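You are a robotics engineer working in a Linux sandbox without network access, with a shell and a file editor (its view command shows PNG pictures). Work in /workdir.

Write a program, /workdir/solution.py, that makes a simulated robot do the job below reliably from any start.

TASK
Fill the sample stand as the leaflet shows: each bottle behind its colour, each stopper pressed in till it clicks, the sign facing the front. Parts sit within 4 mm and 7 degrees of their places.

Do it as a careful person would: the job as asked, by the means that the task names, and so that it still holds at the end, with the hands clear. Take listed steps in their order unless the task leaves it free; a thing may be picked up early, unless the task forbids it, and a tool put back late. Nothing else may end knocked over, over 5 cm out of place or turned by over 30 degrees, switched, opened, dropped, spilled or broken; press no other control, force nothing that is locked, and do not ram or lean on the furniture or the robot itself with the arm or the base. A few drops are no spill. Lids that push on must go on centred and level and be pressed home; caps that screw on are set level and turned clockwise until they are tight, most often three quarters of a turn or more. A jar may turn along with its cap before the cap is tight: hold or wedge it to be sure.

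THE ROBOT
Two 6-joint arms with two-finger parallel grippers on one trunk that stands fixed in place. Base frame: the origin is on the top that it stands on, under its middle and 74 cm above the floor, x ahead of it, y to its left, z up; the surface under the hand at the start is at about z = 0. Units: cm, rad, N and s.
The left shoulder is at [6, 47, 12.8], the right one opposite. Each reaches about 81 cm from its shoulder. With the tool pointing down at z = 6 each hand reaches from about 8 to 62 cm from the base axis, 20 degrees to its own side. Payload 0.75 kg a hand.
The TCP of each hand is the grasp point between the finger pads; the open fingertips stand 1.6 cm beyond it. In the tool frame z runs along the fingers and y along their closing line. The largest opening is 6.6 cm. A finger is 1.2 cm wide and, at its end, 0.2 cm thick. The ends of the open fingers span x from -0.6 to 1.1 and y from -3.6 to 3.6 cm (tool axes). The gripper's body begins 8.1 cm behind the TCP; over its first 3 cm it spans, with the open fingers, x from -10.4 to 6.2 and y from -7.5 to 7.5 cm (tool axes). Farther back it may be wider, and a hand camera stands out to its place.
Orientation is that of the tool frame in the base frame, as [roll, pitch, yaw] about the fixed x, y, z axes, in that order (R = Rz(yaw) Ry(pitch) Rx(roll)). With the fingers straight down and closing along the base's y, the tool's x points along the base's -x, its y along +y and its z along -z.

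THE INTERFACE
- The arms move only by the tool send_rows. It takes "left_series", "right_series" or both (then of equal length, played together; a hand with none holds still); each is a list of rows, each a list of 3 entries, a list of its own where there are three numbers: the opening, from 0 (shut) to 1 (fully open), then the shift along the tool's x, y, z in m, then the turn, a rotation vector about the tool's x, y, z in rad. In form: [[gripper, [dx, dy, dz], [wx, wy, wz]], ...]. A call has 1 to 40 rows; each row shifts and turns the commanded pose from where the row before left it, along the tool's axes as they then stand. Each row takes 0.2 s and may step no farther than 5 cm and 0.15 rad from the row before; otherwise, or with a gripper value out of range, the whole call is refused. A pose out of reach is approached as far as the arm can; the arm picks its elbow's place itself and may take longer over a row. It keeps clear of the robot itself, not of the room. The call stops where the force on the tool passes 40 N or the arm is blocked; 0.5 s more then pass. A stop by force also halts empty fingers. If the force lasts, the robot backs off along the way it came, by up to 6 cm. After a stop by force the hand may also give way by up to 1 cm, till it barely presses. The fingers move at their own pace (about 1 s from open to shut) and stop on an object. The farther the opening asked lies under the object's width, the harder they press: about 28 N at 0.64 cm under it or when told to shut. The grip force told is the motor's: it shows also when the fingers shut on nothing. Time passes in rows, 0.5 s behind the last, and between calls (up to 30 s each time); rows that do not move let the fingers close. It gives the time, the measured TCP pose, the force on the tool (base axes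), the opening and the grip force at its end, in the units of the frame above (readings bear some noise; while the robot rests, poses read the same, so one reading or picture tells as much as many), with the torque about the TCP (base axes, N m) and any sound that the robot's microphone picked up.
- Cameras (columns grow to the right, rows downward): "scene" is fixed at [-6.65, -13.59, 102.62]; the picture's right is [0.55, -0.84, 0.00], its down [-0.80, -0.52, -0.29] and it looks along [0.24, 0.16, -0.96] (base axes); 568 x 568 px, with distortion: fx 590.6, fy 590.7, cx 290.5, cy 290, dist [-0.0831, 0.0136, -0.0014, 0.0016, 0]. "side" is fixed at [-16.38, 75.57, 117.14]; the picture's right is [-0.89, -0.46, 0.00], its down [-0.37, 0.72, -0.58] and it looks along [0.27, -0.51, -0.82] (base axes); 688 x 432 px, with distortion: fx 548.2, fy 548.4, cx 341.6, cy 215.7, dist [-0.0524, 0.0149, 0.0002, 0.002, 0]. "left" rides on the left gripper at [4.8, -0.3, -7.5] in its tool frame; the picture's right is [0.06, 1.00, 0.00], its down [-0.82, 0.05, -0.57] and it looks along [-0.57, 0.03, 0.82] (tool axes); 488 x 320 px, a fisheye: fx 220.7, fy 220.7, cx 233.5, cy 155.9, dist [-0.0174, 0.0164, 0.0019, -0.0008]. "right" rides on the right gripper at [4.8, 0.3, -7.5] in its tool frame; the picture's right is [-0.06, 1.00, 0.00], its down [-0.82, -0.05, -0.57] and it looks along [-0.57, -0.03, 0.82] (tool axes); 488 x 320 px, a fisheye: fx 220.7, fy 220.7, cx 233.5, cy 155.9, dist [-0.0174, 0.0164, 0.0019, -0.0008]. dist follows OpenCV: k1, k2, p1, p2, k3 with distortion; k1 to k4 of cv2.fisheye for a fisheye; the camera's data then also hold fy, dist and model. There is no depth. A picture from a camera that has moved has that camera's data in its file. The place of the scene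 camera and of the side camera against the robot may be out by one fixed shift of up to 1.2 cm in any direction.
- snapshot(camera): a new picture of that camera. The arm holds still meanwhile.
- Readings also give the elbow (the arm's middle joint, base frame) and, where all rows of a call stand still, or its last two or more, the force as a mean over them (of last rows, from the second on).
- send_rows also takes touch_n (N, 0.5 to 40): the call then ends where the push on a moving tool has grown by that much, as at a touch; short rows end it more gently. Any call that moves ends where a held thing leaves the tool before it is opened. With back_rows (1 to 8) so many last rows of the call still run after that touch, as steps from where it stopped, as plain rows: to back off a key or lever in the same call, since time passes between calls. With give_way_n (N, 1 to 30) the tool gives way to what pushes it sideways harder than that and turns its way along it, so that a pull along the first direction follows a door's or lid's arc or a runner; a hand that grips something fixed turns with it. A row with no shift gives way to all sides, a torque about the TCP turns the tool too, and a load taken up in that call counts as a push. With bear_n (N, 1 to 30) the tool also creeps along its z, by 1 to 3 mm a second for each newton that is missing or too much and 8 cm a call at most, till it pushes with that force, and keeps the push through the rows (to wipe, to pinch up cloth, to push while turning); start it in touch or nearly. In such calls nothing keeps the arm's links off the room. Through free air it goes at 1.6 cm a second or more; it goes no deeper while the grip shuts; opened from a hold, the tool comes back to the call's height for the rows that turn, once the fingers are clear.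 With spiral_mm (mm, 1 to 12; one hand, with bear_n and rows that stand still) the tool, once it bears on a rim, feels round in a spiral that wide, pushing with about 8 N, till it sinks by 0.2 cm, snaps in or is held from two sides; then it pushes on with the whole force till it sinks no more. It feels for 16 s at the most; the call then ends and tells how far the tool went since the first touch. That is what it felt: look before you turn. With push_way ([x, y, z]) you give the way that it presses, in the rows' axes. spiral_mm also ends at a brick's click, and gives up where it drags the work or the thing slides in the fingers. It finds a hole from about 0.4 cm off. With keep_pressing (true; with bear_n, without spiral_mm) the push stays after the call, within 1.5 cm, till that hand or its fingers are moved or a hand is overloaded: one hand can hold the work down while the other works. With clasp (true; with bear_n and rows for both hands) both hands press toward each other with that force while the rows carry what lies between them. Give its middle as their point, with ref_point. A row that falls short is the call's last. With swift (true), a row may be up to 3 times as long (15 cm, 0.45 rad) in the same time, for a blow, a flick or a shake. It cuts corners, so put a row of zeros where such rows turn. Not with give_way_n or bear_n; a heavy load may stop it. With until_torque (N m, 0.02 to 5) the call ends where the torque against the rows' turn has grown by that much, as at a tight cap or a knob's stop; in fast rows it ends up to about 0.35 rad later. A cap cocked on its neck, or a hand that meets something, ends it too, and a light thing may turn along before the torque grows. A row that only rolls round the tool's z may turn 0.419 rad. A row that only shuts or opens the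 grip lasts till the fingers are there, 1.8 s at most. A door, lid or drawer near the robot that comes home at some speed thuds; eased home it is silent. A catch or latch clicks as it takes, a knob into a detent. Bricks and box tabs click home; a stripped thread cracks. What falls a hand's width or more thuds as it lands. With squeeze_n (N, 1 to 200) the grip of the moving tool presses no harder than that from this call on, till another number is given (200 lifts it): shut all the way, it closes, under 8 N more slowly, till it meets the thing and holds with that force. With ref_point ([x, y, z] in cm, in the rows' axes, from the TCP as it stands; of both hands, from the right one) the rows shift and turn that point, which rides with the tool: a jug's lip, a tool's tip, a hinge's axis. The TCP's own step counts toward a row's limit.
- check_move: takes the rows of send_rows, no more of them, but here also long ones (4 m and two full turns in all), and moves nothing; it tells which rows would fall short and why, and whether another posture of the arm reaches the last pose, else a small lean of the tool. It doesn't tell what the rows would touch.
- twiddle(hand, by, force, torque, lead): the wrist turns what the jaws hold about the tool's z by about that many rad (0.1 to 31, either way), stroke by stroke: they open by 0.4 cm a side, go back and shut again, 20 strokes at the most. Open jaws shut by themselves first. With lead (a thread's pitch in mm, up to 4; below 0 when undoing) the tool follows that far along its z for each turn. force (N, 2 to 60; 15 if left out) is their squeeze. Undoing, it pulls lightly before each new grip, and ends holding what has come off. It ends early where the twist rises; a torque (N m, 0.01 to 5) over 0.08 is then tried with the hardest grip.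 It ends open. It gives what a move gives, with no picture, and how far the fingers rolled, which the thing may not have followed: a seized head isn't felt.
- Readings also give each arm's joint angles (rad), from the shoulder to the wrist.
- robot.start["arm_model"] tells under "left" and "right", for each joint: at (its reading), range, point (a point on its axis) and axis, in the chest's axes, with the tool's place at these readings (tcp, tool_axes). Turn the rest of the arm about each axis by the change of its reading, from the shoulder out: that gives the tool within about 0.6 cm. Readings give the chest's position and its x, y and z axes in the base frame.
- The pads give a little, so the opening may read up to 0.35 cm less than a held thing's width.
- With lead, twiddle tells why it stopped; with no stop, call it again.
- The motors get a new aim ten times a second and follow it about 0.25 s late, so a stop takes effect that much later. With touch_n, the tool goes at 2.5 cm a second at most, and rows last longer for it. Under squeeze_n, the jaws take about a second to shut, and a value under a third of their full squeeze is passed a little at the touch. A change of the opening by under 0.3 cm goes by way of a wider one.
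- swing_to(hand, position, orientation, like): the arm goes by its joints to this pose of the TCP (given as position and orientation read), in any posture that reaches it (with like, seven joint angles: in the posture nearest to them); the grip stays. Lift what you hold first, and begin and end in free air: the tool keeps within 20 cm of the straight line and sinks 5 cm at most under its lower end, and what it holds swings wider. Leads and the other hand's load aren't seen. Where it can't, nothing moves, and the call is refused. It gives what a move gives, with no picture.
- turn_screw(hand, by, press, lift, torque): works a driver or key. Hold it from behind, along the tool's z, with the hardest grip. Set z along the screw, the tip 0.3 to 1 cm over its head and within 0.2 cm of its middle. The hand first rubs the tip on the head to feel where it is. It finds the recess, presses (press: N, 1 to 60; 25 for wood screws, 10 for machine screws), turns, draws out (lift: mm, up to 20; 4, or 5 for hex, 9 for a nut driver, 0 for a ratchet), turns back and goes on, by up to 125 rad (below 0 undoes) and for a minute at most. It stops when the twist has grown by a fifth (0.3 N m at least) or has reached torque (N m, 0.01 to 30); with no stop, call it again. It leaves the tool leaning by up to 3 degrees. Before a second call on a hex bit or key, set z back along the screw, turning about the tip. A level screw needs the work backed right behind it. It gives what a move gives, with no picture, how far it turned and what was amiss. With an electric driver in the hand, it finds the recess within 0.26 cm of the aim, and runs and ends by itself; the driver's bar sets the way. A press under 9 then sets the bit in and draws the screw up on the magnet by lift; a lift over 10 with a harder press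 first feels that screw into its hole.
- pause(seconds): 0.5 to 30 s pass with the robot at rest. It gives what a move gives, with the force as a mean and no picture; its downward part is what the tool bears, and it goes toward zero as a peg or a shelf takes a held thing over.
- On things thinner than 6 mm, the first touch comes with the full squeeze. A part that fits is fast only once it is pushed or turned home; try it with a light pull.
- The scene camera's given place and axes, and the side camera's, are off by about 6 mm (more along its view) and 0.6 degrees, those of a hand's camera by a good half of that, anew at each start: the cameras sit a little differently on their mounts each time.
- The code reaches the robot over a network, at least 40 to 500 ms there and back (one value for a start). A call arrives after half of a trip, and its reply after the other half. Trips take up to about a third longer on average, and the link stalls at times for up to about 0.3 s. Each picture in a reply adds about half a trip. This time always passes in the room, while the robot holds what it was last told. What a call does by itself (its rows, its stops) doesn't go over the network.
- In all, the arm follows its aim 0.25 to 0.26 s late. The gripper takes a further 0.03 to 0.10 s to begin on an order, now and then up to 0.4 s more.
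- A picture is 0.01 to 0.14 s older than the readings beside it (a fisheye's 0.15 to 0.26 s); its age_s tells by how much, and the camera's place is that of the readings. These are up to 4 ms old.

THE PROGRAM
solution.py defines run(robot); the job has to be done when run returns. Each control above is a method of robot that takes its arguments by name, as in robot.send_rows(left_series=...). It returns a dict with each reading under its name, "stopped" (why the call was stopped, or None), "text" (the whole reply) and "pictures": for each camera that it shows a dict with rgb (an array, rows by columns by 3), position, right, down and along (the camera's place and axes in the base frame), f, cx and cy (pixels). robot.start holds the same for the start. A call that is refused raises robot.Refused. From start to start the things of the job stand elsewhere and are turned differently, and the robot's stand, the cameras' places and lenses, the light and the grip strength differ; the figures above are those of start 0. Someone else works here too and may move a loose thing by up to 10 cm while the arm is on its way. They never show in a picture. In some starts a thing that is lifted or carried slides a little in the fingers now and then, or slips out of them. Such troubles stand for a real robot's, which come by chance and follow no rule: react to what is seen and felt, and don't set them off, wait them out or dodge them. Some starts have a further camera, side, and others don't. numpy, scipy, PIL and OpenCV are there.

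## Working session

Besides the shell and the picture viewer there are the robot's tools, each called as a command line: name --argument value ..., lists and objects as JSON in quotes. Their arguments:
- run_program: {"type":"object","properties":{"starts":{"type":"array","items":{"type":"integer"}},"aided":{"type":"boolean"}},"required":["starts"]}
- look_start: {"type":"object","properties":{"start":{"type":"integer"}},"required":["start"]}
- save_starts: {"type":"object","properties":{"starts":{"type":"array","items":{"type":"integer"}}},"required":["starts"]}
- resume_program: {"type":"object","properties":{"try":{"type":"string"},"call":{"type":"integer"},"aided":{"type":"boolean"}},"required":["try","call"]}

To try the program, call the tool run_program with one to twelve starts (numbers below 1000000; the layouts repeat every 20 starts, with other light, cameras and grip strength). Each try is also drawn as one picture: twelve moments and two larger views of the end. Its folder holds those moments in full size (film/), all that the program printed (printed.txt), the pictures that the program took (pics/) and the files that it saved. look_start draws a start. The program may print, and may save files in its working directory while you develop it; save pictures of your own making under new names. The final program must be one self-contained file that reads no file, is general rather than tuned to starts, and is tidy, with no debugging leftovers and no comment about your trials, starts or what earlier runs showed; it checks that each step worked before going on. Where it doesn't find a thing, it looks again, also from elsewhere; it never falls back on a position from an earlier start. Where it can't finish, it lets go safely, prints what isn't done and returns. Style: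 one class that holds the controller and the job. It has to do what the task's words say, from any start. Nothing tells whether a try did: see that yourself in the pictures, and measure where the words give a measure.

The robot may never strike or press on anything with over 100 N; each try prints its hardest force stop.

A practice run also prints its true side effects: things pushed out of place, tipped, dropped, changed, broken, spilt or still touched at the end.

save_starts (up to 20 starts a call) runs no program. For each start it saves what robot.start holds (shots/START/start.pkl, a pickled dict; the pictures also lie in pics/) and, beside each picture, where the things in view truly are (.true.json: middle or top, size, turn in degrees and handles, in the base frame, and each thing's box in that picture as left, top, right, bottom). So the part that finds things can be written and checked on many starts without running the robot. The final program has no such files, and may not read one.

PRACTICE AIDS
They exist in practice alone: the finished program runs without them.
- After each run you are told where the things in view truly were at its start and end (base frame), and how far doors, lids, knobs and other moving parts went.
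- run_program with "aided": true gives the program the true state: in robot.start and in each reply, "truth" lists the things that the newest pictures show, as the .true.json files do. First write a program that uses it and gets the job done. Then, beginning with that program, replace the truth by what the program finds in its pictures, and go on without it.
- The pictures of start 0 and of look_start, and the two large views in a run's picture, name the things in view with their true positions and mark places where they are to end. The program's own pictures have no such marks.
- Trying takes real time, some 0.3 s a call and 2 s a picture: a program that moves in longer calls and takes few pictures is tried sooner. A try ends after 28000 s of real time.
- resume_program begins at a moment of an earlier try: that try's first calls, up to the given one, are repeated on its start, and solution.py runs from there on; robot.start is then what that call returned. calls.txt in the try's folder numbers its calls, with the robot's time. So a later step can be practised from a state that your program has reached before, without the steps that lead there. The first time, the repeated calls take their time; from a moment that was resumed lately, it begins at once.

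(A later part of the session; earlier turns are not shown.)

```bash
cd /workdir && cat src/d_see.py
```

```text
# ------------------------------------------------------------------ the filter's make-up

# An arm's errors: joint offsets, shift of its base, sag of two joints, offsets that wander with the posture.
WANDER = np.array([0.002, 0.003, 0.003, 0.005, 0.005, 0.005])
ARM_SIGMA = np.r_[[0.008] * 3, [0.045] * 3, [0.8] * 3, 0.004, 0.004, WANDER]
EYE = {camera: camera + ' camera' for camera in ('scene', 'side') + HANDS}
SIZES = {**dict.fromkeys(HANDS, len(ARM_SIGMA)), **dict.fromkeys([*EYE.values(), *KIND], 6)}
STATES = sum(SIZES.values())
INDEX = {name: slice(end - SIZES[name], end) for name, end in zip(SIZES, np.cumsum(list(SIZES.values())))}
PICTURE_NOISE = np.diag([0.04] * 3 + [0.001] * 3) ** 2
TABLE = (34, 0), (40, 70)       # middle and half size of the part that is searched
STEP = {'stand': 1.2, 'tray': 1.0, 'leaflet': 1.5, 'sign': 0.8, 'bottle': 0.6, 'stopper': 0.5}
RATING = {'stand': 0.3, 'tray': 0.45, 'leaflet': 0.4, 'sign': 0.15, 'bottle': 0.25, 'stopper': 0.3}


def sigma(level, height, tilt, yaw):
    """The covariance of a pose."""
    return np.diag([level, level, height, tilt, tilt, yaw]) ** 2


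class SampleStandJob:
    """Sees the things, moves the arms and does the job."""

    def __init__(self, robot):
        self.robot, self.reply = robot, robot.start
        self.arm = {hand: np.zeros(len(ARM_SIGMA)) for hand in HANDS}
        self.spread = np.zeros((STATES, STATES))
        self.parent, self.local, self.gain, self.shoulder = {}, {}, {}, {}
        for hand in HANDS:
            self.spread[INDEX[hand], INDEX[hand]] = np.diag(ARM_SIGMA ** 2)
            self.shoulder[hand] = np.add(self.reply['chest position'], self.reply['arm_model'][hand]['point'][1])
        for camera, picture in self.reply['pictures'].items():
            if camera in HANDS:
                mount = inv(self.reading(camera)) @ camera_pose(picture)
                self.place(EYE[camera], camera, mount, sigma(0.3, 0.3, 0.004, 0.004))
            else:
                self.place(EYE[camera], None, camera_pose(picture), sigma(1.0, 1.4, 0.012, 0.012))
        self.opening = dict.fromkeys(HANDS, FULL_OPENING)
        self.calibrated, self.done, self.shunned, self.decoys, self.clicked = set(), set(), [], [], False

    # -------------------------------------------------------------- where things are

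    def reading(self, hand):
        axes = Rotation.from_euler('xyz', self.reply[hand + '_orientation']).as_matrix()
        return frame(self.reply[hand + '_position'], axes)

    def joints(self, hand):
        return np.delete(self.reply[hand + '_joint angles'], 2)

    def width(self, hand):
        return self.reply[hand + '_width']

    def accept(self, reply):
        """Take new readings; the farther the joints have gone, the more their offsets have wandered."""
        before = {hand: self.joints(hand) for hand in HANDS}
        self.reply = reply
        self.clicked = self.clicked or 'snap' in reply.get('heard', '')
        for hand in HANDS:
            kept = np.exp(-norm(self.joints(hand) - before[hand]) / 0.8)
            part = slice(INDEX[hand].stop - 6, INDEX[hand].stop)
            self.arm[hand][-6:] *= kept
            self.spread[part] *= kept
            self.spread[:, part] *= kept
            self.spread[part, part] += (1 - kept ** 2) * np.diag(WANDER ** 2)

    @staticmethod
    def joint_error(q, arm):
        forearm = np.sin(q[1] + q[2])
        return arm[:6] + arm[11:] + (0, arm[9] * (np.sin(q[1] + 0.2) + forearm), arm[10] * forearm, 0, 0, 0)

    def true_tool(self, hand, arm):
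        """The pose of the tool, if the arm has these errors."""
        q = self.joints(hand)
        change = forward(hand, q + self.joint_error(q, arm))[0] @ inv(forward(hand, q)[0])
        return frame(self.shoulder[hand] + arm[6:9]) @ change @ frame(-self.shoulder[hand]) @ self.reading(hand)

    def joints_for(self, hand, pose):
        q = backward(hand, frame(-self.shoulder[hand] - self.arm[hand][6:9]) @ pose)
        return q - self.joint_error(q, self.arm[hand])

    def reading_for(self, hand, pose):
        return frame(self.shoulder[hand]) @ forward(hand, self.joints_for(hand, pose))[0]

    def where(self, name):
        """The pose of a hand's tool, a camera or a thing; each rides on its parent, None being the room."""
        if name is None:
            return np.eye(4)
        if name in HANDS:
            return self.true_tool(name, self.arm[name])
        return self.where(self.parent[name]) @ self.local[name]

    def slope(self, name):
        """How that pose changes, in its own frame, with the filter's state."""
        slope = np.zeros((6, STATES))
        if name in HANDS:
            back, nudges = inv(self.where(name)), 1e-4 * np.eye(len(ARM_SIGMA))
            changes = [untwist(back @ self.true_tool(name, self.arm[name] + nudge)) for nudge in nudges]
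            slope[:, INDEX[name]] = 1e4 * np.transpose(changes)
        elif name is not None:
            slope = adjoint(inv(self.local[name])) @ self.slope(self.parent[name])
            slope[:, INDEX[name]] += np.eye(6)
        return slope

    def relation(self, base, name):
        """The pose of one thing in the frame of another, and its slope."""
        pose = inv(self.where(base)) @ self.where(name)
        return pose, self.slope(name) - adjoint(inv(pose)) @ self.slope(base)

    def place(self, name, parent, pose, spread):
        """Know a thing anew."""
        self.parent[name], self.local[name] = parent, pose
        self.spread[INDEX[name]] = self.spread[:, INDEX[name]] = 0
        self.loosen(name, spread)

    def loosen(self, name, spread):
        self.spread[INDEX[name], INDEX[name]] += spread

    def attach(self, name, parent):
        """Let a thing ride on another from now on."""
        change = np.eye(STATES)
        self.local[name], change[INDEX[name]] = self.relation(parent, name)
        self.parent[name] = parent
        self.spread = change @ self.spread @ change.T

    def forget(self, name):
        for child in [child for child, parent in self.parent.items() if parent == name]:
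            self.forget(child)
        self.parent.pop(name, None)
        self.local.pop(name, None)

    def doubt(self, name):
        """Forget a thing, and don't take what lies at its place for it again."""
        self.decoys.append(post(1.5, -2, 2, self.where(name) @ frame(CORE[KIND[name]])))
        self.forget(name)

    def load(self, hand):
        """The part that the hand holds, or None."""
        return next((name for name in PARTS if self.parent.get(name) == hand), None)

    def rides(self, name, *bases):
        """Whether a thing is one of the bases or rides on one."""
        return name in bases or name in KIND and self.rides(self.parent[name], *bases)

    def solids(self, *left_out):
        """The solids of all things that are known, but for the named ones and what rides on them."""
        return [solid for name in KIND if name in self.local and not self.rides(name, *filter(None, left_out))
                for solid in moved(self.where(name), SOLIDS[KIND[name]])]

    def limb(self, hand, pose=None):
        """The solids of an arm as it stands, or with its tool at the pose."""
        q = self.joints(hand) if pose is None else self.joints_for(hand, pose)
        pose = self.where(hand) if pose is None else pose
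        shoulder = self.shoulder[hand] + self.arm[hand][6:9]
        elbow, wrist = shoulder + forward(hand, q)[1:]
        return moved(pose, GRIPPER + fingers(self.width(hand))) + [
            rod(shoulder, elbow, 4), rod(elbow, wrist, 3.5), rod(wrist, apply(pose, -14 * Z), 3.5)]

    def body(self, base=ARM_BASE + BASE_GUARD):
        return [TRUNK] + [solid for hand in HANDS for solid in moved(flat(*self.shoulder[hand][:2]), base)]

    # -------------------------------------------------------------- seeing

    def look(self, camera):
        """A new picture, balanced, with a mask of the part that is free of the hand's own fingers."""
        view = dict(self.robot.snapshot(camera=camera)['pictures'][camera], camera=camera, likeness={})
        gain = table_gain(view['rgb'])
        if gain is not None:
            self.gain[camera] = gain
        view['image'] = cv2.GaussianBlur((view['rgb'] * self.gain.get(camera, 1.0)).astype(np.float32), (0, 0), 0.7)
        view['tint'] = tint(view['image'])
        view['lens'] = np.zeros(view['rgb'].shape[:2], np.uint8)
        view['lens'][2:-2, 2:-2] = 255
        view['free'] = view['lens'].copy()
        if camera in HANDS:
            rows, columns = np.indices(view['lens'].shape)
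            view['free'][np.hypot(columns - view['cx'], rows - view['cy']) > 1.08 * view['f']] = 0
            for side in (-1, 1):
                lines = apply(inv(self.local[EYE[camera]]), finger_lines(self.width(camera), side))
                (tip, corner), (_, root), (_, knuckle) = project(view, lines)
                outside = view['cx'] + side * 300
                shape = np.int32([tip, corner, root, (root[0], 400), (outside, 400), (outside, knuckle[1] - 18),
                                  knuckle + (side * 15, -6), knuckle])
                cv2.fillPoly(view['free'], [shape], 0)
                cv2.polylines(view['free'], [shape], True, 0, 7)
        view['pose'] = self.where(EYE[camera])
        return view

    def screens(self, view, name):
        """The solids that may hide a thing in the picture, but for those that ride on it."""
        arms = [solid for hand in HANDS if hand != view['camera'] for solid in self.limb(hand)]
        return self.solids(name) + arms + self.body(ARM_BASE)

    def search(self, view, name, centre, reach, attitudes, barred=()):
        """The rating and the pose at which the picture best shows a thing, within reach of the centre."""
        kind, eye, screens = KIND[name], view['pose'][:3, 3], self.screens(view, name)
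        step = min(STEP[kind], np.min(reach) / 4)
        poses = scatter(square(centre, reach, step), attitudes)
        core = cells(view, poses, [CORE[kind]])
        poses = poses[((view['free'][core] > 0) & (likeness(view, 'table')[core] < 0.6))[:, 0]]
        if len(poses):
            core = apply(poses, [CORE[kind]])[:, 0]
            poses = poses[~blocked(eye, core, screens) & (distance(core, self.solids(name) + list(barred)) > 0.2)]
        if not len(poses):
            return 0.0, None
        for share in (0.5, 0.25, 0.12, 0):
            ratings = rate(view, MARKS[name], facing(poses, eye) if kind in ROUND else poses)
            best = poses[np.argsort(-ratings)[:20]]
            poses = jostle(best, share * step, share * np.array([0] if len(attitudes) == 1 else [-0.1, 0, 0.1]))
        return ratings.max(), best[0]

    def play(self, name):
        """The covariance of the ways in which a thing may have been moved without notice."""
        parent = self.parent[name]
        if parent in HANDS:
            change = adjoint(inv(self.local[name]) @ frame(PAD))
            return change @ np.diag([0.4, 0.03, 0.5, 0.006, 0.1, 0.006]) ** 2 @ change.T
        if parent == 'stand' or parent in BOTTLES:
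            return sigma(0.2, 0.6, 0.04, 0.01)
        change = adjoint(frame(axes=self.where(name)[:3, :3].T))
        return change @ sigma(0.8, 0.02, 0.002, 0.06) @ change.T

    def outline(self, view, name):
        """A function that gives the edges of a thing which nothing hides from the eye."""
        screens = self.screens(view, name)
        riders = [solid for other in KIND if other in self.local and other != name and self.rides(other, name)
                  for solid in moved(inv(self.where(name)) @ self.where(other), SOLIDS[KIND[other]])]

        def visible(eye):
            model = OUTLINES[name](eye)
            return model[~blocked(eye, model[:, :3], moved(inv(view['guess']), screens) + riders)]
        return visible

    def in_sight(self, view, name):
        """Whether enough of a thing's edges should show in the picture for it to be fitted."""
        view['guess'] = self.where(name)
        seen = inv(view['pose']) @ view['guess']
        points = self.outline(view, name)(inv(seen)[:3, 3])[:, :3]
        shown = np.sum(view['free'][cells(view, view['guess'][None], points)] > 0)
        return shown > LEAST_EDGES[KIND[name]] / LEAST_SHARE[KIND[name]] and norm(seen[:3, 3]) < 45

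    def learn(self, view, name, outline, fitted):
        """Update the filter from the edges of a thing that were found at the fitted pose."""
        while True:
            seen, slope = self.relation(EYE[view['camera']], name)
            depth = np.r_[apply(inv(seen), (0, 0, 0)) - 7 * Z, 0, 0, 0] * (0.025 if name == 'sign' else 0)
            spread = slope @ self.spread @ slope.T + PICTURE_NOISE + np.outer(depth, depth)
            _, _, fitted, left = fit_edges(view, seen, spread, outline, (2, 2), fitted)
            gain = self.spread @ slope.T @ inv(spread)
            news = untwist(inv(seen) @ fitted)
            change = gain @ news
            for hand in HANDS:
                self.arm[hand] += change[INDEX[hand]]
            for other in self.local:
                self.local[other] = self.local[other] @ twist(change[INDEX[other]])
            if max(abs(change[INDEX[hand]][:6]).max() for hand in HANDS) < 0.02:
                break
        self.spread = self.spread - gain @ (spread - left) @ gain.T
        self.spread = (self.spread + self.spread.T) / 2
        view['pose'] = self.where(EYE[view['camera']])

    def observe(self, view, name, guesses, least_share):
        """Fit a thing's edges from each guess of its pose and learn from the best fit."""
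        seen, slope = self.relation(EYE[view['camera']], name)
        spread, play = slope @ self.spread @ slope.T + PICTURE_NOISE, self.play(name)
        outline, best = self.outline(view, name), (0, 0.0)
        for guess in guesses:
            view['guess'], start = guess, inv(view['pose']) @ guess
            widest = np.clip(0.6 * view['f'] / norm(apply(start, CORE[KIND[name]])), 4, 12)
            fit = fit_edges(view, start, spread + play, outline, np.geomspace(widest, 2, 6), start)
            best = max(best, fit, key=lambda fit: fit[0] * fit[1])
        if best[0] < LEAST_EDGES[KIND[name]] or best[1] < least_share:
            return False
        view['guess'], news = view['pose'] @ best[2], untwist(inv(seen) @ best[2])
        if news @ np.linalg.solve(spread + best[3], news) > 25:
            self.loosen(name, play * max(1, news @ np.linalg.solve(spread + play, news)))
        self.learn(view, name, outline, best[2])
        return True

    def observe_fingers(self, view):
        """Learn from the fingers' edges how the camera sits on the hand."""
        hand, bare = view['camera'], dict(view, free=view['lens'])
        model = finger_outline(self.width(hand))
        seen, slope = self.relation(EYE[hand], hand)
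        good, share, fitted, _ = fit_edges(bare, seen, slope @ self.spread @ slope.T + PICTURE_NOISE,
                                           lambda eye: model, (24, 24, 16, 12, 8, 5, 3, 2), seen)
        if good < 50 or share < 0.6:
            return False
        self.learn(bare, hand, lambda eye: model, fitted)
        return True

    def track(self, view, name, reach=0.0):
        """Observe a thing where it should be or, as it may have been moved, within reach of there."""
        pose, kind, parent = self.where(name), KIND[name], self.parent[name]
        guesses = [pose]
        if parent in HANDS:
            guesses += [self.where(parent) @ slide @ self.local[name] for slide in SLIDES]
        elif reach:
            turns = [0] if kind in ROUND and tilt_of(pose) < 0.3 else np.arange(-1, 1.01, 0.1) * min(0.2 * reach, 1)
            attitudes = [frame(pose[2, 3] * Z, turn(angle * Z) @ pose[:3, :3]) for angle in turns]
            rating, found = self.search(view, name, pose[:3, 3], reach, attitudes)
            guesses += [found] if rating > RATING[kind] else []
        return self.observe(view, name, guesses, LEAST_SHARE[kind])

    def follow(self, view, *names):
        """Follow things that are known by their colours alone, if they have been moved."""
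        for name in [name for name in names if name in self.local]:
            pose = self.where(name)
            attitudes = [flat(0, 0, yaw_of(pose) + angle) for angle in np.arange(-1, 1.01, 0.125)]
            rating, found = self.search(view, name, pose[:3, 3], 12, attitudes)
            if rating > max(RATING[name], rate(view, MARKS[name], pose[None])[0] + 0.15):
                self.place(name, None, found, sigma(0.5, 0.02, 0.002, 0.04))

    def discover(self, view, names):
        """Search the whole picture for things whose place isn't known, the surest first; returns those found."""
        for rests in (RESTS, FALLEN) if self.calibrated else (RESTS,):
            left = [name for name in names if name not in self.local and KIND[name] in rests]
            while left:
                found = {name: self.search(view, name, *TABLE, rests[KIND[name]], self.decoys) for name in left}
                name = max(left, key=lambda name: found[name][0])
                left.remove(name)
                if found[name][0] > RATING[KIND[name]] and self.suppose(view, name, None, found[name][1]):
                    if name == 'sign':
                        self.check_face(view)
        return {name for name in names if name in self.local}

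    def suppose(self, view, name, parent, pose):
        """Take a thing to be at the pose if the picture bears that out."""
        self.place(name, parent, pose, sigma(1.0, 0.02, 0.002, 0.05))
        if name in OUTLINES and not self.observe(view, name, [self.where(name)], SURE_SHARE):
            self.forget(name)
        return name in self.local
```

```bash
cd /workdir && cat src/e_move.py src/f_plan.py
```

```text
    # -------------------------------------------------------------- weighing poses

    def bearing(self, hand, place):
        return heading(place - self.shoulder[hand])

    def strain(self, hand, pose, slack=0.0):
        """A cost for being near the arm's limits; infinite beyond them."""
        q = self.joints_for(hand, pose)
        margin = np.r_[q - JOINT_MIN, JOINT_MAX - q]
        if margin.min() < -slack:
            return np.inf
        return 2.5 * np.sum(np.maximum(1 - margin / COMFORT, 0) ** 2) + 0.2 * q[3] ** 2 + 0.05 * q[5] ** 2

    def dislike(self, pose):
        """A cost for holding the tool as it was when something went wrong."""
        return 2.0 * sum(norm(pose[:2, 3] - other[:2, 3]) < 3 and norm(pose[:3, :3] - other[:3, :3]) < 0.6
                         for other in self.shunned)

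    @staticmethod
    def room(poses, shape, solids, table=True):
        """The least gap, beyond what they need, between the points of a shape at the poses and the solids."""
        points = apply(np.array(poses), shape[0])
        gaps = distance(points, solids)
        return np.min((np.minimum(gaps, points[..., 2]) if table else gaps) - shape[1])

    def obstacles(self, hand, *left_out):
        return self.solids(*left_out) + self.body() + self.limb(OTHER[hand], self.parking(OTHER[hand]))

    def easiest(self, hand, poses, rise, opening, hard, soft):
        """The cost and the best of the poses to come straight down on, clear of hard and far from soft solids."""
        shape, best = hand_points(opening), (np.inf, None)
        strains = [self.strain(hand, pose) + self.strain(hand, raised(pose, rise)) + self.dislike(pose)
                   for pose in poses]
        for k in np.argsort(strains):
            if strains[k] >= best[0]:
                break
            way = [raised(poses[k], height) for height in np.linspace(0, rise, 4)]
            cost = strains[k] + 4 * max(1 - self.room(way, shape, soft, table=False) / 1.5, 0) ** 2
            if cost < best[0] and self.room(way, shape, hard) > 0:
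                best = cost, poses[k]
        return best

    def vantages(self, hand, point, yaws, reach, slant, avoid):
        """Poses from which the hand's camera sees the point, those nearest to the wished one first."""
        options = []
        for yaw, aside, steeper, farther in grid(yaws, wrap(circle(20)), (-0.2, 0, 0.2, 0.4, 0.6), (0, 5, 10, 16)):
            pose = viewpoint(point, yaw + aside, reach + farther, slant + steeper)
            cost = 2 * aside ** 2 + 6 * steeper ** 2 + 0.15 * farther
            options.append((cost + self.strain(hand, pose) if cost < 12 else np.inf, pose))
        shape, solids = hand_points(self.opening[hand]), self.obstacles(hand) + list(avoid)
        return (pose for cost, pose in sorted(options, key=lambda option: option[0])
                if cost < np.inf and self.room([pose], shape, solids) > (2 if hand in self.calibrated else 4))

    def parking(self, hand):
        """Out of the other arm's way; with a load, well within the table's edge."""
        return tool((28, 45 * SIDE[hand], 28), 0) if self.load(hand) else tool((23, 64 * SIDE[hand], 28), 0.8 * SIDE[hand])

    def aloft(self, hand, pose, height):
        """The pose lifted to the height and drawn in till the arm reaches it."""
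        pose = raised(pose, max(height - pose[2, 3], 0))
        wrist = apply(pose, -HAND_LENGTH * Z) - self.shoulder[hand] - self.arm[hand][6:9]
        excess = norm(wrist[:2]) - np.sqrt(max(59.0 ** 2 - wrist[2] ** 2, 0))
        return frame(-max(excess, 0) * unit(wrist * (1, 1, 0))) @ pose

    def route(self, hand, goal):
        """Poses that lead up, across and down to the goal, no higher than the things on the way require."""
        start, load, pivot = self.where(hand), self.load(hand), self.shoulder[hand]
        points, need = hand_points(self.width(hand) if load else max(self.opening[hand], self.width(hand)))
        if load:
            carried = skin(moved(self.local[load], SOLIDS[KIND[load]]))
            points, need = np.vstack([points, carried]), np.r_[need, np.full(len(carried), 0.2)]
        shape, solids = (points, need), self.solids(load) + self.body() + self.limb(OTHER[hand])
        ends = min(self.room([start, goal], shape, solids) - 0.2, 0.3)
        best = (-np.inf, None)
        for extra, radius in grid((0, 3, 6, 9, 13, 18), (0, 38)):
            height = max(start[2, 3], goal[2, 3]) + extra
            up, over = self.aloft(hand, start, height), self.aloft(hand, goal, height)
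            stops = [up, over]
            if radius:
                bearings = [self.bearing(hand, pose[:3, 3]) for pose in stops]
                stops[1:1] = [self.drawn_in(hand, pose, bearing, radius) for pose, bearing in zip(stops, bearings)]
            across = [pose for a, b in zip(stops, stops[1:]) for pose in arc(a, b, pivot)]
            path = line(start, up) + across + line(over, goal)
            if all(self.strain(hand, pose, slack=0.1) < np.inf for pose in across + [goal]):
                spare = min(self.room(across, shape, solids) - 1.5, self.room(path, shape, solids) - ends)
                spare -= 0.5 * any(self.strain(hand, pose) == np.inf for pose in across)
                best = max(best, (spare, path), key=lambda option: option[0])
                if spare >= 0:
                    break
        return best[1] if best[0] > -1.2 else None

    def drawn_in(self, hand, pose, bearing, radius):
        """The pose with its wrist brought to a middling radius and its yaw in line with the arm."""
        axes = turn((bearing - yaw_of(pose)) * Z) @ pose[:3, :3]
        place = self.shoulder[hand] + turn(bearing * Z) @ (radius * X) + HAND_LENGTH * axes[:, 2]
        return frame((*place[:2], pose[2, 3]), axes)

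    # -------------------------------------------------------------- moving

    def send(self, hand, targets, hold=1, **options):
        """Go through the poses, given as they should read. False if a touch ended the move."""
        grip = float(np.clip(self.opening[hand] / FULL_OPENING, 0, 1))
        shoulder = frame(self.shoulder[hand])
        poses = [self.reading(hand)]
        for target in targets:
            poses += line(poses[-1], shoulder @ within_limits(hand, inv(shoulder) @ target), 4.5, 0.14)
        steps = [untwist(inv(a) @ b) for a, b in zip(poses, poses[1:])] + [np.zeros(6)] * hold
        rows = [[grip, (step[:3] / 100).tolist(), step[3:].tolist()] for step in steps]
        for first in range(0, len(rows), 40):
            self.accept(self.robot.send_rows(**{hand + '_series': rows[first:first + 40]}, **options))
            stopped, text = self.reply['stopped'], self.reply['text']
            if 'as much as was asked' in text or 'spiral_mm' in options:
                return False
            if stopped or 'short by' in text:
                self.check_load(hand)
                raise RuntimeError(f'the {hand} arm was stopped: {stopped or "out of reach"}')
        return True

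    def reach_any(self, hand, goals):
        """Go to the first of the goals to which there is a free way; False if there is none."""
        path = next(filter(None, (self.route(hand, goal) for goal in goals)), None)
        if path:
            self.send(hand, [self.reading_for(hand, raised(pose, 0.5)) for pose in path])
            self.check_load(hand)
        return bool(path)

    def travel(self, hand, goal):
        if not self.reach_any(hand, [goal]):
            raise RuntimeError(f'the {hand} hand finds no free way')

    def visit(self, hand, point, yaws, reach, slant=0.55, avoid=()):
        """Bring the hand's camera to where it sees the point; False if it can't get there."""
        return self.reach_any(hand, islice(self.vantages(hand, point, yaws, reach, slant, avoid), 0, 60, 2))

    def park(self, hand):
        if norm(self.where(hand)[:3, 3] - self.parking(hand)[:3, 3]) > 5:
            self.opening[hand] = 0 if self.load(hand) else FULL_OPENING
            self.travel(hand, self.parking(hand))

    def grip(self, hand, opening):
        self.opening[hand] = opening
        self.send(hand, [], hold=2)

    def slide(self, hand, shift, step, **options):
        start = self.reading(hand)
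        return self.send(hand, line(start, frame(shift) @ start, step), **options)

    def lift(self, hand, height):
        """Go straight up; the joints' friction would draw the tool inward as it starts."""
        start = self.reading(hand)
        outward = turn(self.bearing(hand, start[:3, 3]) * Z) @ (0.3, 0, 1)
        top = self.aloft(hand, self.where(hand), self.where(hand)[2, 3] + height)
        first = frame(outward) @ start
        last = frame(outward + top[:3, 3] - self.where(hand)[:3, 3]) @ start
        self.send(hand, line(start, first, 0.6) + line(first, last, 1.0))
        self.check_load(hand)

    def lower(self, hand, z, force, beyond=0.0):
        """Go straight down to a height, or till something holds the tool up; returns how far that is above."""
        self.clicked = False
        for _ in range(6):
            before = self.where(hand)[2, 3]
            if before < z + 0.15 or self.clicked:
                break
            free = self.slide(hand, (z - beyond - before) * Z, 0.4, touch_n=force)
            if not free and before - self.where(hand)[2, 3] < 0.25:
                break
        return self.where(hand)[2, 3] - z

    def settle(self, hand, goal, tip, tolerance):
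        """Come down on the goal always the same way, so that the joints' friction acts alike each time."""
        target = self.reading_for(hand, goal)
        above = raised(target, SETTLE_RISE)
        aside = frame(turn(self.bearing(hand, goal[:3, 3]) * Z) @ (0, 0.9, 0.4)) @ above
        for _ in range(4):
            self.send(hand, [aside, aside, above] + line(above, target, 0.7))
            miss = apply(self.reading(hand), tip) - apply(target, tip)
            askew = untwist(self.reading(hand) @ inv(target))[3:]
            if norm(miss[:2]) < tolerance and abs(miss[2]) < 0.4 and norm(askew) < 0.02:
                break
        self.check_load(hand)

    def align(self, hand, goal, tips, tolerance, watch):
        """Settle on goal() and watch() by turns, till the tips lie over their places."""
        for attempt in range(5):
            if norm(self.where(hand)[:2, 3] - goal()[:2, 3]) > 2 or self.where(hand)[2, 3] > goal()[2, 3] + 5:
                self.travel(hand, raised(goal(), SETTLE_RISE))
            self.settle(hand, goal(), tips.mean(0), 0.7 * tolerance)
            watch()
            miss = apply(self.where(hand), tips) - apply(goal(), tips)
            if norm(miss[:, :2], axis=1).max() < tolerance * (1 + 0.25 * attempt):
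                return
        raise RuntimeError(f'the {hand} hand does not come to rest on its mark')

    def check_load(self, hand):
        name = self.load(hand)
        if name and not self.holds(hand, name):
            raise RuntimeError(f'{name} has slipped out of the fingers')

    def holds(self, hand, name):
        least, most = WIDTH[KIND[name]]
        return least < self.width(hand) < most

    # -------------------------------------------------------------- choosing hands and grips

    def grips(self, name):
        """Groups of tool poses that hold a part; those of a group hold it alike."""
        pose, kind = self.where(name), KIND[name]
        if kind == 'sign':
            return [[pose @ grip] for grip in SIGN_GRIPS]
        pad = apply(pose, PAD_HEIGHT[kind] * Z)
        if tilt_of(pose) < 0.3:
            return [[pinch(pad, yaw, lean) for yaw in circle(24)] for lean in LEANS]
        return [[pinch(pad, heading(pose[:3, 2]) + flip, lean)] for flip, lean in grid((0, np.pi), LYING_LEANS)]

    def picking(self, hand, name, poses, extra=()):
        """The cost and the best of the tool poses for taking a part."""
        kind = KIND[name]
        return self.easiest(hand, poses, PICK_RISE[kind] + SETTLE_RISE + 1, OPENING[kind],
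                            self.obstacles(hand) + list(extra),
                            self.obstacles(hand, name, 'holder') if kind != 'stopper' else self.obstacles(hand, 'tray'))

    def seat(self, name):
        base, pose = SEATS[name]
        return self.where(base) @ pose

    def placing(self, hand, name, held):
        """The cost and the best tool pose for seating a part that lies so in the hand."""
        kind, seat = KIND[name], self.seat(name)
        poses = [seat @ flat(0, 0, spin) @ inv(held) for spin in circle(24 if kind in ROUND else 1)]
        soft = [solid for other in ('leaflet',) + PARTS if other in self.local and other not in (name, SEATS[name][0])
                for solid in moved(self.where(other), SOLIDS[KIND[other]])]
        cost, pose = self.easiest(hand, poses, CLEAR_HEIGHT - seat[2, 3], OPENING[kind],
                                  self.obstacles(hand, name), soft + self.body())
        return cost + awkwardness(held), pose

    def best_placing(self, name):
        """The least cost at which a bottle or a stopper could be seated, by either hand with any grip."""
        pad = PAD_HEIGHT[KIND[name]] * Z
        return min(self.placing(hand, name, inv(pinch(pad, 0, lean)))[0] for hand in HANDS for lean in LEANS)

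    def setting(self, hand, name, held):
        """The cost and the tool pose for standing a part on a free spot, between the arms if there is one."""
        solids, part = self.obstacles(hand, name), (skin(SOLIDS[KIND[name]]), 1.5)
        spots = grid(np.arange(12, 50, 3), np.arange(-39, 40, 3), [2])
        gaps = distance(spots, solids, 9)
        reaches = np.max([norm(spots - self.shoulder[side], axis=1) for side in HANDS], 0)
        best = (np.inf, None)
        for count, k in enumerate(k for k in np.argsort(reaches - 2 * gaps) if gaps[k] > 4):
            places = [flat(*spots[k, :2], spin) for spin in circle(16)]
            poses = [place @ inv(held) for place in places
                     if name != 'sign' or self.room([place], part, solids, table=False) > 0]
            best = min(best, self.easiest(hand, poses, 8, FULL_OPENING, solids, solids), key=lambda option: option[0])
            if best[0] < 1.5 or count >= (60 if name == 'sign' and best[1] is None else 5):
                break
        return best

    def handover(self, hand, held, offers):
        """The cost, the sign's pose and the other hand's grip for passing it on; offers lists (cost, grip)."""
        other, shape = OTHER[hand], hand_points(OPENING['sign'])
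        giver = moved(inv(held), GRIPPER + fingers(OPENING['sign']))
        best = (np.inf, None, None)
        for cost, grip in offers:
            if cost >= best[0]:
                break
            way = [raised(grip, height) for height in (-PICK_RISE['sign'] - 1, 0, 3, 6)]
            if self.room(way, shape, giver, table=False) < 0.6:
                continue
            for pose in MEETINGS:
                total = cost + self.strain(hand, raised(pose @ inv(held), 5))
                total += self.strain(other, raised(pose @ grip, 7)) if total < best[0] else 0
                if total < best[0] and self.room([pose @ inv(held), pose @ grip], shape, self.solids('sign')) > 2:
                    best = total, pose, grip
        return best

    def offers(self, hand):
        """The grips with which a hand could seat the sign, with their costs, the cheapest first."""
        costs = [self.placing(hand, 'sign', inv(grip))[0] for grip in SIGN_GRIPS]
        return [(costs[k], SIGN_GRIPS[k]) for k in np.argsort(costs) if costs[k] < np.inf]

    def detour(self, hand, name):
        """A function that gives the cost of seating a part, held in a given way, by passing it on first."""
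        if name == 'sign':
            offers = self.offers(OTHER[hand])
            return lambda held: PASSING_COST + awkwardness(held) + self.handover(hand, held, offers)[0]
        best = self.best_placing(name)
        return lambda held: PASSING_COST + awkwardness(held) + best + self.setting(hand, name, held)[0]

    def choose_grip(self, name):
        """The hand and the tool pose with which a part is best taken, seeing where it has to go."""
        options = []
        for hand in HANDS:
            for poses in self.grips(name):
                cost, pose = self.picking(hand, name, poses)
                if pose is not None:
                    held = inv(pose) @ self.where(name)
                    options.append([cost + self.placing(hand, name, held)[0], hand, pose, cost, held])
        if not options:
            self.doubt(name)
            raise RuntimeError(f'{name} is out of reach')
        best, detours = min(options, key=lambda option: option[0]), {}
        for option in sorted(options, key=lambda option: option[3] + awkwardness(option[4])):
            _, hand, _, cost, held = option
            if cost + PASSING_COST + awkwardness(held) < best[0]:
                detours[hand] = detours.get(hand) or self.detour(hand, name)
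                option[0] = min(option[0], cost + detours[hand](held))
                best = min(best, option, key=lambda option: option[0])
        if best[0] == np.inf:
            raise RuntimeError(f'no grip brings {name} to its place')
        return best[1:3]
```

```bash
cd /workdir && cat src/g_job.py
```

```text
    # -------------------------------------------------------------- looking for things

    def overviews(self):
        """Pictures of the table, from one place after the other."""
        for hand in HANDS:
            self.park(hand)
        yield from (self.look(camera) for camera in ('scene', 'side') if EYE[camera] in self.local)
        for hand in [hand for hand in HANDS if not self.load(hand)]:
            self.park(OTHER[hand])
            if 'stand' in self.local:
                self.calibrate(hand)
            for point in LOOKOUTS * (1, SIDE[hand], 1):
                if self.visit(hand, point, [self.bearing(hand, point)], 36):
                    yield self.look(hand)

    def find(self, *names):
        """Look from more and more places till all the things are found."""
        missing = set(names)
        for view in self.overviews():
            if 'stand' in self.local and self.track(view, 'stand', 12):
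                missing.discard('stand')
            self.follow(view, 'tray')
            for kind in STEP:
                missing -= self.discover(view, [name for name in names if KIND[name] == kind and name not in self.local])
            if not missing:
                return
        raise RuntimeError('not found: ' + ', '.join(sorted(missing)))

    def survey(self):
        self.find(*[name for name in ('stand', 'leaflet', 'tray', 'sign') + BOTTLES if name not in self.local])
        self.place('holder', 'sign', frame(-self.where('sign')[2, 3] * Z), sigma(0.1, 0.1, 0.01, 0.01))
        for name, seat in zip(STOPPERS, TRAY_SEATS):
            self.place(name, 'tray', frame(seat), sigma(0.1, 0.04, 0.01, 0.01))
        for hand in HANDS[::-1]:
            self.calibrate(hand)

    def calibrate(self, hand):
        """Learn the errors of an arm and its camera by looking at the stand from all round."""
        if hand in self.calibrated:
            return
        self.park(OTHER[hand])
        fingers_seen, stand_seen = self.observe_fingers(self.look(hand)), 0
        for aside, reach, slant in CALIBRATION_VIEWS:
            point = apply(self.where('stand'), STAND_TOP * Z)
            self.visit(hand, point, [self.bearing(hand, point) + aside], reach, slant)
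            view = self.look(hand)
            fingers_seen += self.observe_fingers(view)
            stand_seen += self.track(view, 'stand', 2 if stand_seen else 8) or self.track(view, 'stand', 14)
            if fingers_seen and stand_seen >= 4:
                self.calibrated.add(hand)
                return
        raise RuntimeError(f'the {hand} camera could not be calibrated')

    def inspect(self, hand, name):
        """Look at a part that is to be taken, and at those that stand round it."""
        view = self.look(hand)
        if self.parent[name] == 'tray':
            self.follow(view, 'tray')
        if not (self.track(view, name, 2) or self.parent[name] != 'tray' and self.track(view, name, 12)):
            return None
        for other in BOTTLES + ('sign',):
            if other != name and self.parent.get(other, 'lost') is None and self.in_sight(view, other):
                self.track(view, other, 2) or self.track(view, other, 12)
        return view

    def check_colour(self, view, name):
        """Make sure that a bottle's label has the colour that it was taken for."""
        pose = facing(self.where(name)[None], view['pose'][:3, 3])
        colour = max(BOTTLES, key=lambda colour: rate(view, MARKS[colour][:2], pose)[0])
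        if colour != name and colour not in self.done:
            self.forget(name)
            self.place(colour, None, pose[0], sigma(0.3, 0.02, 0.002, 0.01))
            raise RuntimeError(f'the bottle taken for {name} is {colour}')

    def check_face(self, view):
        """Make sure that the sign's print is on the side that is taken for its front."""
        pose = self.where('sign')
        printed = rate(view, PRINT_MARKS, pose[None])[0] > 0
        if printed != (apply(inv(pose), view['pose'][:3, 3])[1] < 0):
            self.place('sign', None, pose @ flat(0, 0, np.pi), sigma(0.3, 0.02, 0.002, 0.02))
            self.track(view, 'sign')

    # -------------------------------------------------------------- taking parts

    def approach(self, hand, name, yaw):
        """A close picture of a part, from one side after the other; a part that isn't there is forgotten."""
        self.park(OTHER[hand])
        self.opening[hand] = FULL_OPENING
        for aside, reach in ((0, 20), (0.9, 26), (-0.9, 32)):
            point = apply(self.where(name), CORE[KIND[name]])
            self.visit(hand, point, yaw + aside + np.array([0.8, -0.8] if name == 'sign' else [0]), reach)
            view = self.inspect(hand, name)
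            if view:
                return view
        self.doubt(name)
        raise RuntimeError(f'{name} is no longer where it was')

    def fetch(self, name):
        if name not in self.local:
            return self.find(name)
        hand, pose = self.choose_grip(name)
        view = self.approach(hand, name, yaw_of(pose))
        if self.seated(name):
            return self.done.add(name)
        if name in BOTTLES:
            self.check_colour(view, name)
        elif name == 'sign':
            self.check_face(view)
        chosen, pose = self.choose_grip(name)
        if chosen == hand:
            self.grasp(hand, name, pose)
            self.lift(hand, DEPTH[KIND[name]] + 3)

    def grasp(self, hand, name, pose):
        """Come down on a part with the tool at the pose and shut the fingers."""
        kind, grip = KIND[name], inv(self.where(name)) @ pose

        def check():
            view = self.look(hand)
            if not self.track(view, name, 0 if name == 'sign' else 1.5) and self.in_sight(view, name):
                raise RuntimeError(f'{name} is not under the fingers')

        self.opening[hand] = OPENING[kind]
        self.align(hand, lambda: raised(self.where(name) @ grip, PICK_RISE[kind]), PAD[None], 0.18, check)
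        if self.lower(hand, (self.where(name) @ grip)[2, 3], 6) > 0.7:
            raise RuntimeError(f'the fingers met something over {name}')
        held = inv(self.where(hand)) @ self.where(name)
        self.grip(hand, 0)
        if not self.holds(hand, name):
            raise RuntimeError(f'{name} was not gripped')
        if self.parent[name] == 'tray':
            self.loosen('tray', sigma(0.2, 0, 0, 0.015))
        if name == 'sign' and self.parent.get('holder') == 'sign':
            self.attach('holder', None)
        self.place(name, hand, centred(held, kind), np.zeros((6, 6)))
        self.loosen(name, 0.1 * self.play(name) + sigma(0.02, 0.02, 0.003, 0.003))

    # -------------------------------------------------------------- bringing them to their places

    def deliver(self, hand, name):
        """Seat the part in the hand, or pass it on where that is easier."""
        self.park(OTHER[hand])
        held = self.local[name]
        cost, pose = self.placing(hand, name, held)
        if cost > PASSING_COST and cost >= self.detour(hand, name)(held):
            return self.hand_over(hand) if name == 'sign' else self.set_down(hand, name)
        seat = self.seat(name)
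        self.travel(hand, raised(pose, CLEAR_HEIGHT - seat[2, 3]))
        if name == 'sign':
            self.send_observer(hand, pose, seat)
        if not (self.watch(hand, name)[1] or self.track(self.look('scene'), 'stand', 12)):
            return self.find('stand')
        slid = untwist(inv(held) @ self.local[name])
        if norm(self.seat(name)[:3, 3] - seat[:3, 3]) < 1.5 and norm(slid[3:5]) < 0.15:
            self.insert(hand, name, pose)

    def send_observer(self, hand, pose, sign):
        """Bring the free hand to where it sees the face of the sign, held by the other with the tool at the pose."""
        other, point = OTHER[hand], apply(sign, 6 * Z)
        avoid = self.limb(hand) + self.limb(hand, pose) + moved(sign, SOLIDS['sign'])
        self.opening[other] = FULL_OPENING
        self.visit(other, point, yaw_of(sign) + np.array([0.5, -0.5]) * np.pi, 30, 1.0, avoid)

    def watch(self, hand, name):
        """Look at a part and its seat, at the sign with both hands' cameras; returns whether each showed."""
        base, part_seen, seat_seen = SEATS[name][0], False, False
        for camera in HANDS if name == 'sign' else (hand,):
            view = self.look(camera)
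            seat_seen |= self.track(view, 'stand') or self.in_sight(view, 'stand') and self.track(view, 'stand', 12)
            seat_seen |= base != 'stand' and self.track(view, base)
            part_seen |= self.track(view, name)
        return part_seen, seat_seen

    def insert(self, hand, name, pose):
        """Bring a part over its seat, lower it in, let go and check it."""
        kind, (base, seat) = KIND[name], SEATS[name]
        spin = flat(0, 0, yaw_of(inv(self.seat(name)) @ pose @ self.local[name]) if kind in ROUND else 0)

        def check():
            if not self.watch(hand, name)[1]:
                raise RuntimeError(f'the seat of {name} cannot be made out')

        for aside in (0, 0, -0.2, 0.2) if kind == 'sign' else (0, 0, 0):
            def goal(height=DEPTH[kind] + 1):
                return raised(self.seat(name) @ frame(aside * Y) @ spin @ inv(self.local[name]), height)

            self.align(hand, goal, apply(self.local[name], FEET[kind]), 0.1, check)
            if self.press(hand, name, goal(0)):
                break
            self.lift(hand, goal()[2, 3] + 1 - self.where(hand)[2, 3])
            self.loosen(name, 0.1 * self.play(name))
            check()
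        else:
            raise RuntimeError(f'{name} does not go in')
        self.release(hand, name, base, seat @ spin, OPENING[kind])
        if self.watch(hand, name)[0] and self.seated(name):
            self.done.add(name)

    def press(self, hand, name, home):
        """Lower a part into its seat, a round one feeling for it if need be; True if the tool got home."""
        def arrived():
            miss = self.where(hand)[:3, 3] - home[:3, 3]
            return self.clicked if name in STOPPERS else miss[2] < 0.6 and norm(miss) < 1.2

        self.lower(hand, home[2, 3], 4, 0.4)
        if name != 'sign' and not arrived():
            self.send(hand, [], hold=8, bear_n=10, spiral_mm=4, push_way=(-self.where(hand)[2, :3]).tolist())
        self.loosen('stand', sigma(0.1, 0, 0, 0.005))
        return arrived()

    def release(self, hand, name, parent, pose, opening):
        """Let go by a little at first, so that the part comes to rest between the fingers."""
        self.place(name, parent, pose, sigma(0.3 if parent is None else 0.1, 0.03, 0.005, 0.005))
        self.grip(hand, self.width(hand) + 0.35)
        self.grip(hand, opening)
        self.lift(hand, PICK_RISE[KIND[name]] + 2)

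    def set_down(self, hand, name):
        """Stand a part upright on a free spot of the table."""
        _, pose = self.setting(hand, name, self.local[name])
        if pose is None:
            raise RuntimeError(f'there is no free spot for {name}')
        spot = pose @ self.local[name]
        self.travel(hand, raised(pose, 5))
        self.track(self.look(hand), name)
        pose = spot @ inv(self.local[name])
        self.settle(hand, raised(pose, 1.5), self.local[name][:3, 3], 0.4)
        if self.lower(hand, pose[2, 3], 3, 0.5) > 0.7:
            raise RuntimeError(f'something is under {name}')
        self.release(hand, name, None, flat(*self.where(name)[:2, 3], yaw_of(spot)), FULL_OPENING)

    def hand_over(self, hand):
        """Pass the sign to the other hand in the air."""
        other = OTHER[hand]
        _, meeting, grip = self.handover(hand, self.local['sign'], self.offers(other))
        if meeting is None:
            raise RuntimeError('the sign cannot be passed on')
        pose = meeting @ inv(self.local['sign'])
        self.travel(hand, pose)
        self.send_observer(hand, pose, meeting)
        self.track(self.look(other), 'sign')
        self.grasp(other, 'sign', self.where('sign') @ grip)
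        self.grip(hand, OPENING['sign'])
        self.lift(hand, PICK_RISE['sign'] + 2)
        self.park(hand)
        self.check_load(other)

    # -------------------------------------------------------------- the job

    def seated(self, name):
        base, seat = SEATS[name]
        if self.parent.get(name) != base:
            return False
        miss, middle = inv(seat) @ self.local[name], MIDDLE[KIND[name]] * Z
        return norm(apply(miss, middle) - middle) < 0.33 and tilt_of(miss) < 0.1

    def recover(self):
        """After a trouble, give up what has slipped out and get the hands clear of the things."""
        for hand in HANDS:
            name = self.load(hand)
            if name and not self.holds(hand, name):
                self.forget(name)
            if not self.load(hand):
                self.grip(hand, max(self.opening[hand], min(self.width(hand) + 2, FULL_OPENING)))
            if self.where(hand)[2, 3] < 20:
                self.lift(hand, 6)

    def complete(self, name):
        """Work on a part, step by step and again after each trouble, till it is seated."""
        self.shunned, self.decoys, troubled = [], [], False
        for _ in range(16):
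            if name in self.done or len(self.shunned) > 12:
                break
            if troubled:
                troubled = not self.attempt(self.recover)
            elif self.parent.get(name) in HANDS:
                troubled = not self.attempt(self.deliver, self.parent[name], name)
            else:
                troubled = not self.attempt(self.fetch, name)
        for hand in HANDS:
            if self.load(hand):
                self.attempt(self.set_down, hand, self.load(hand))

    def attempt(self, step, *arguments):
        """Do a step; if it fails, say why and remember how the hands stood."""
        try:
            step(*arguments)
            return True
        except (RuntimeError, self.robot.Refused) as trouble:
            self.shunned += [self.where(hand) for hand in HANDS]
            self.note(trouble)
            return False

    def note(self, trouble):
        print('trouble:', trouble)

    def run(self):
        if self.attempt(self.survey) or self.attempt(self.recover) and self.attempt(self.survey):
            for name in PARTS:
                if SEATS[name][0] in self.done | {'stand'} and not any(map(self.load, HANDS)):
                    self.complete(name)
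        for hand in HANDS:
            self.attempt(self.park, hand)
        missing = [name for name in PARTS if name not in self.done]
        print('not done: ' + ', '.join(missing) if missing else 'the stand is filled')


def run(robot):
    SampleStandJob(robot).run()
```

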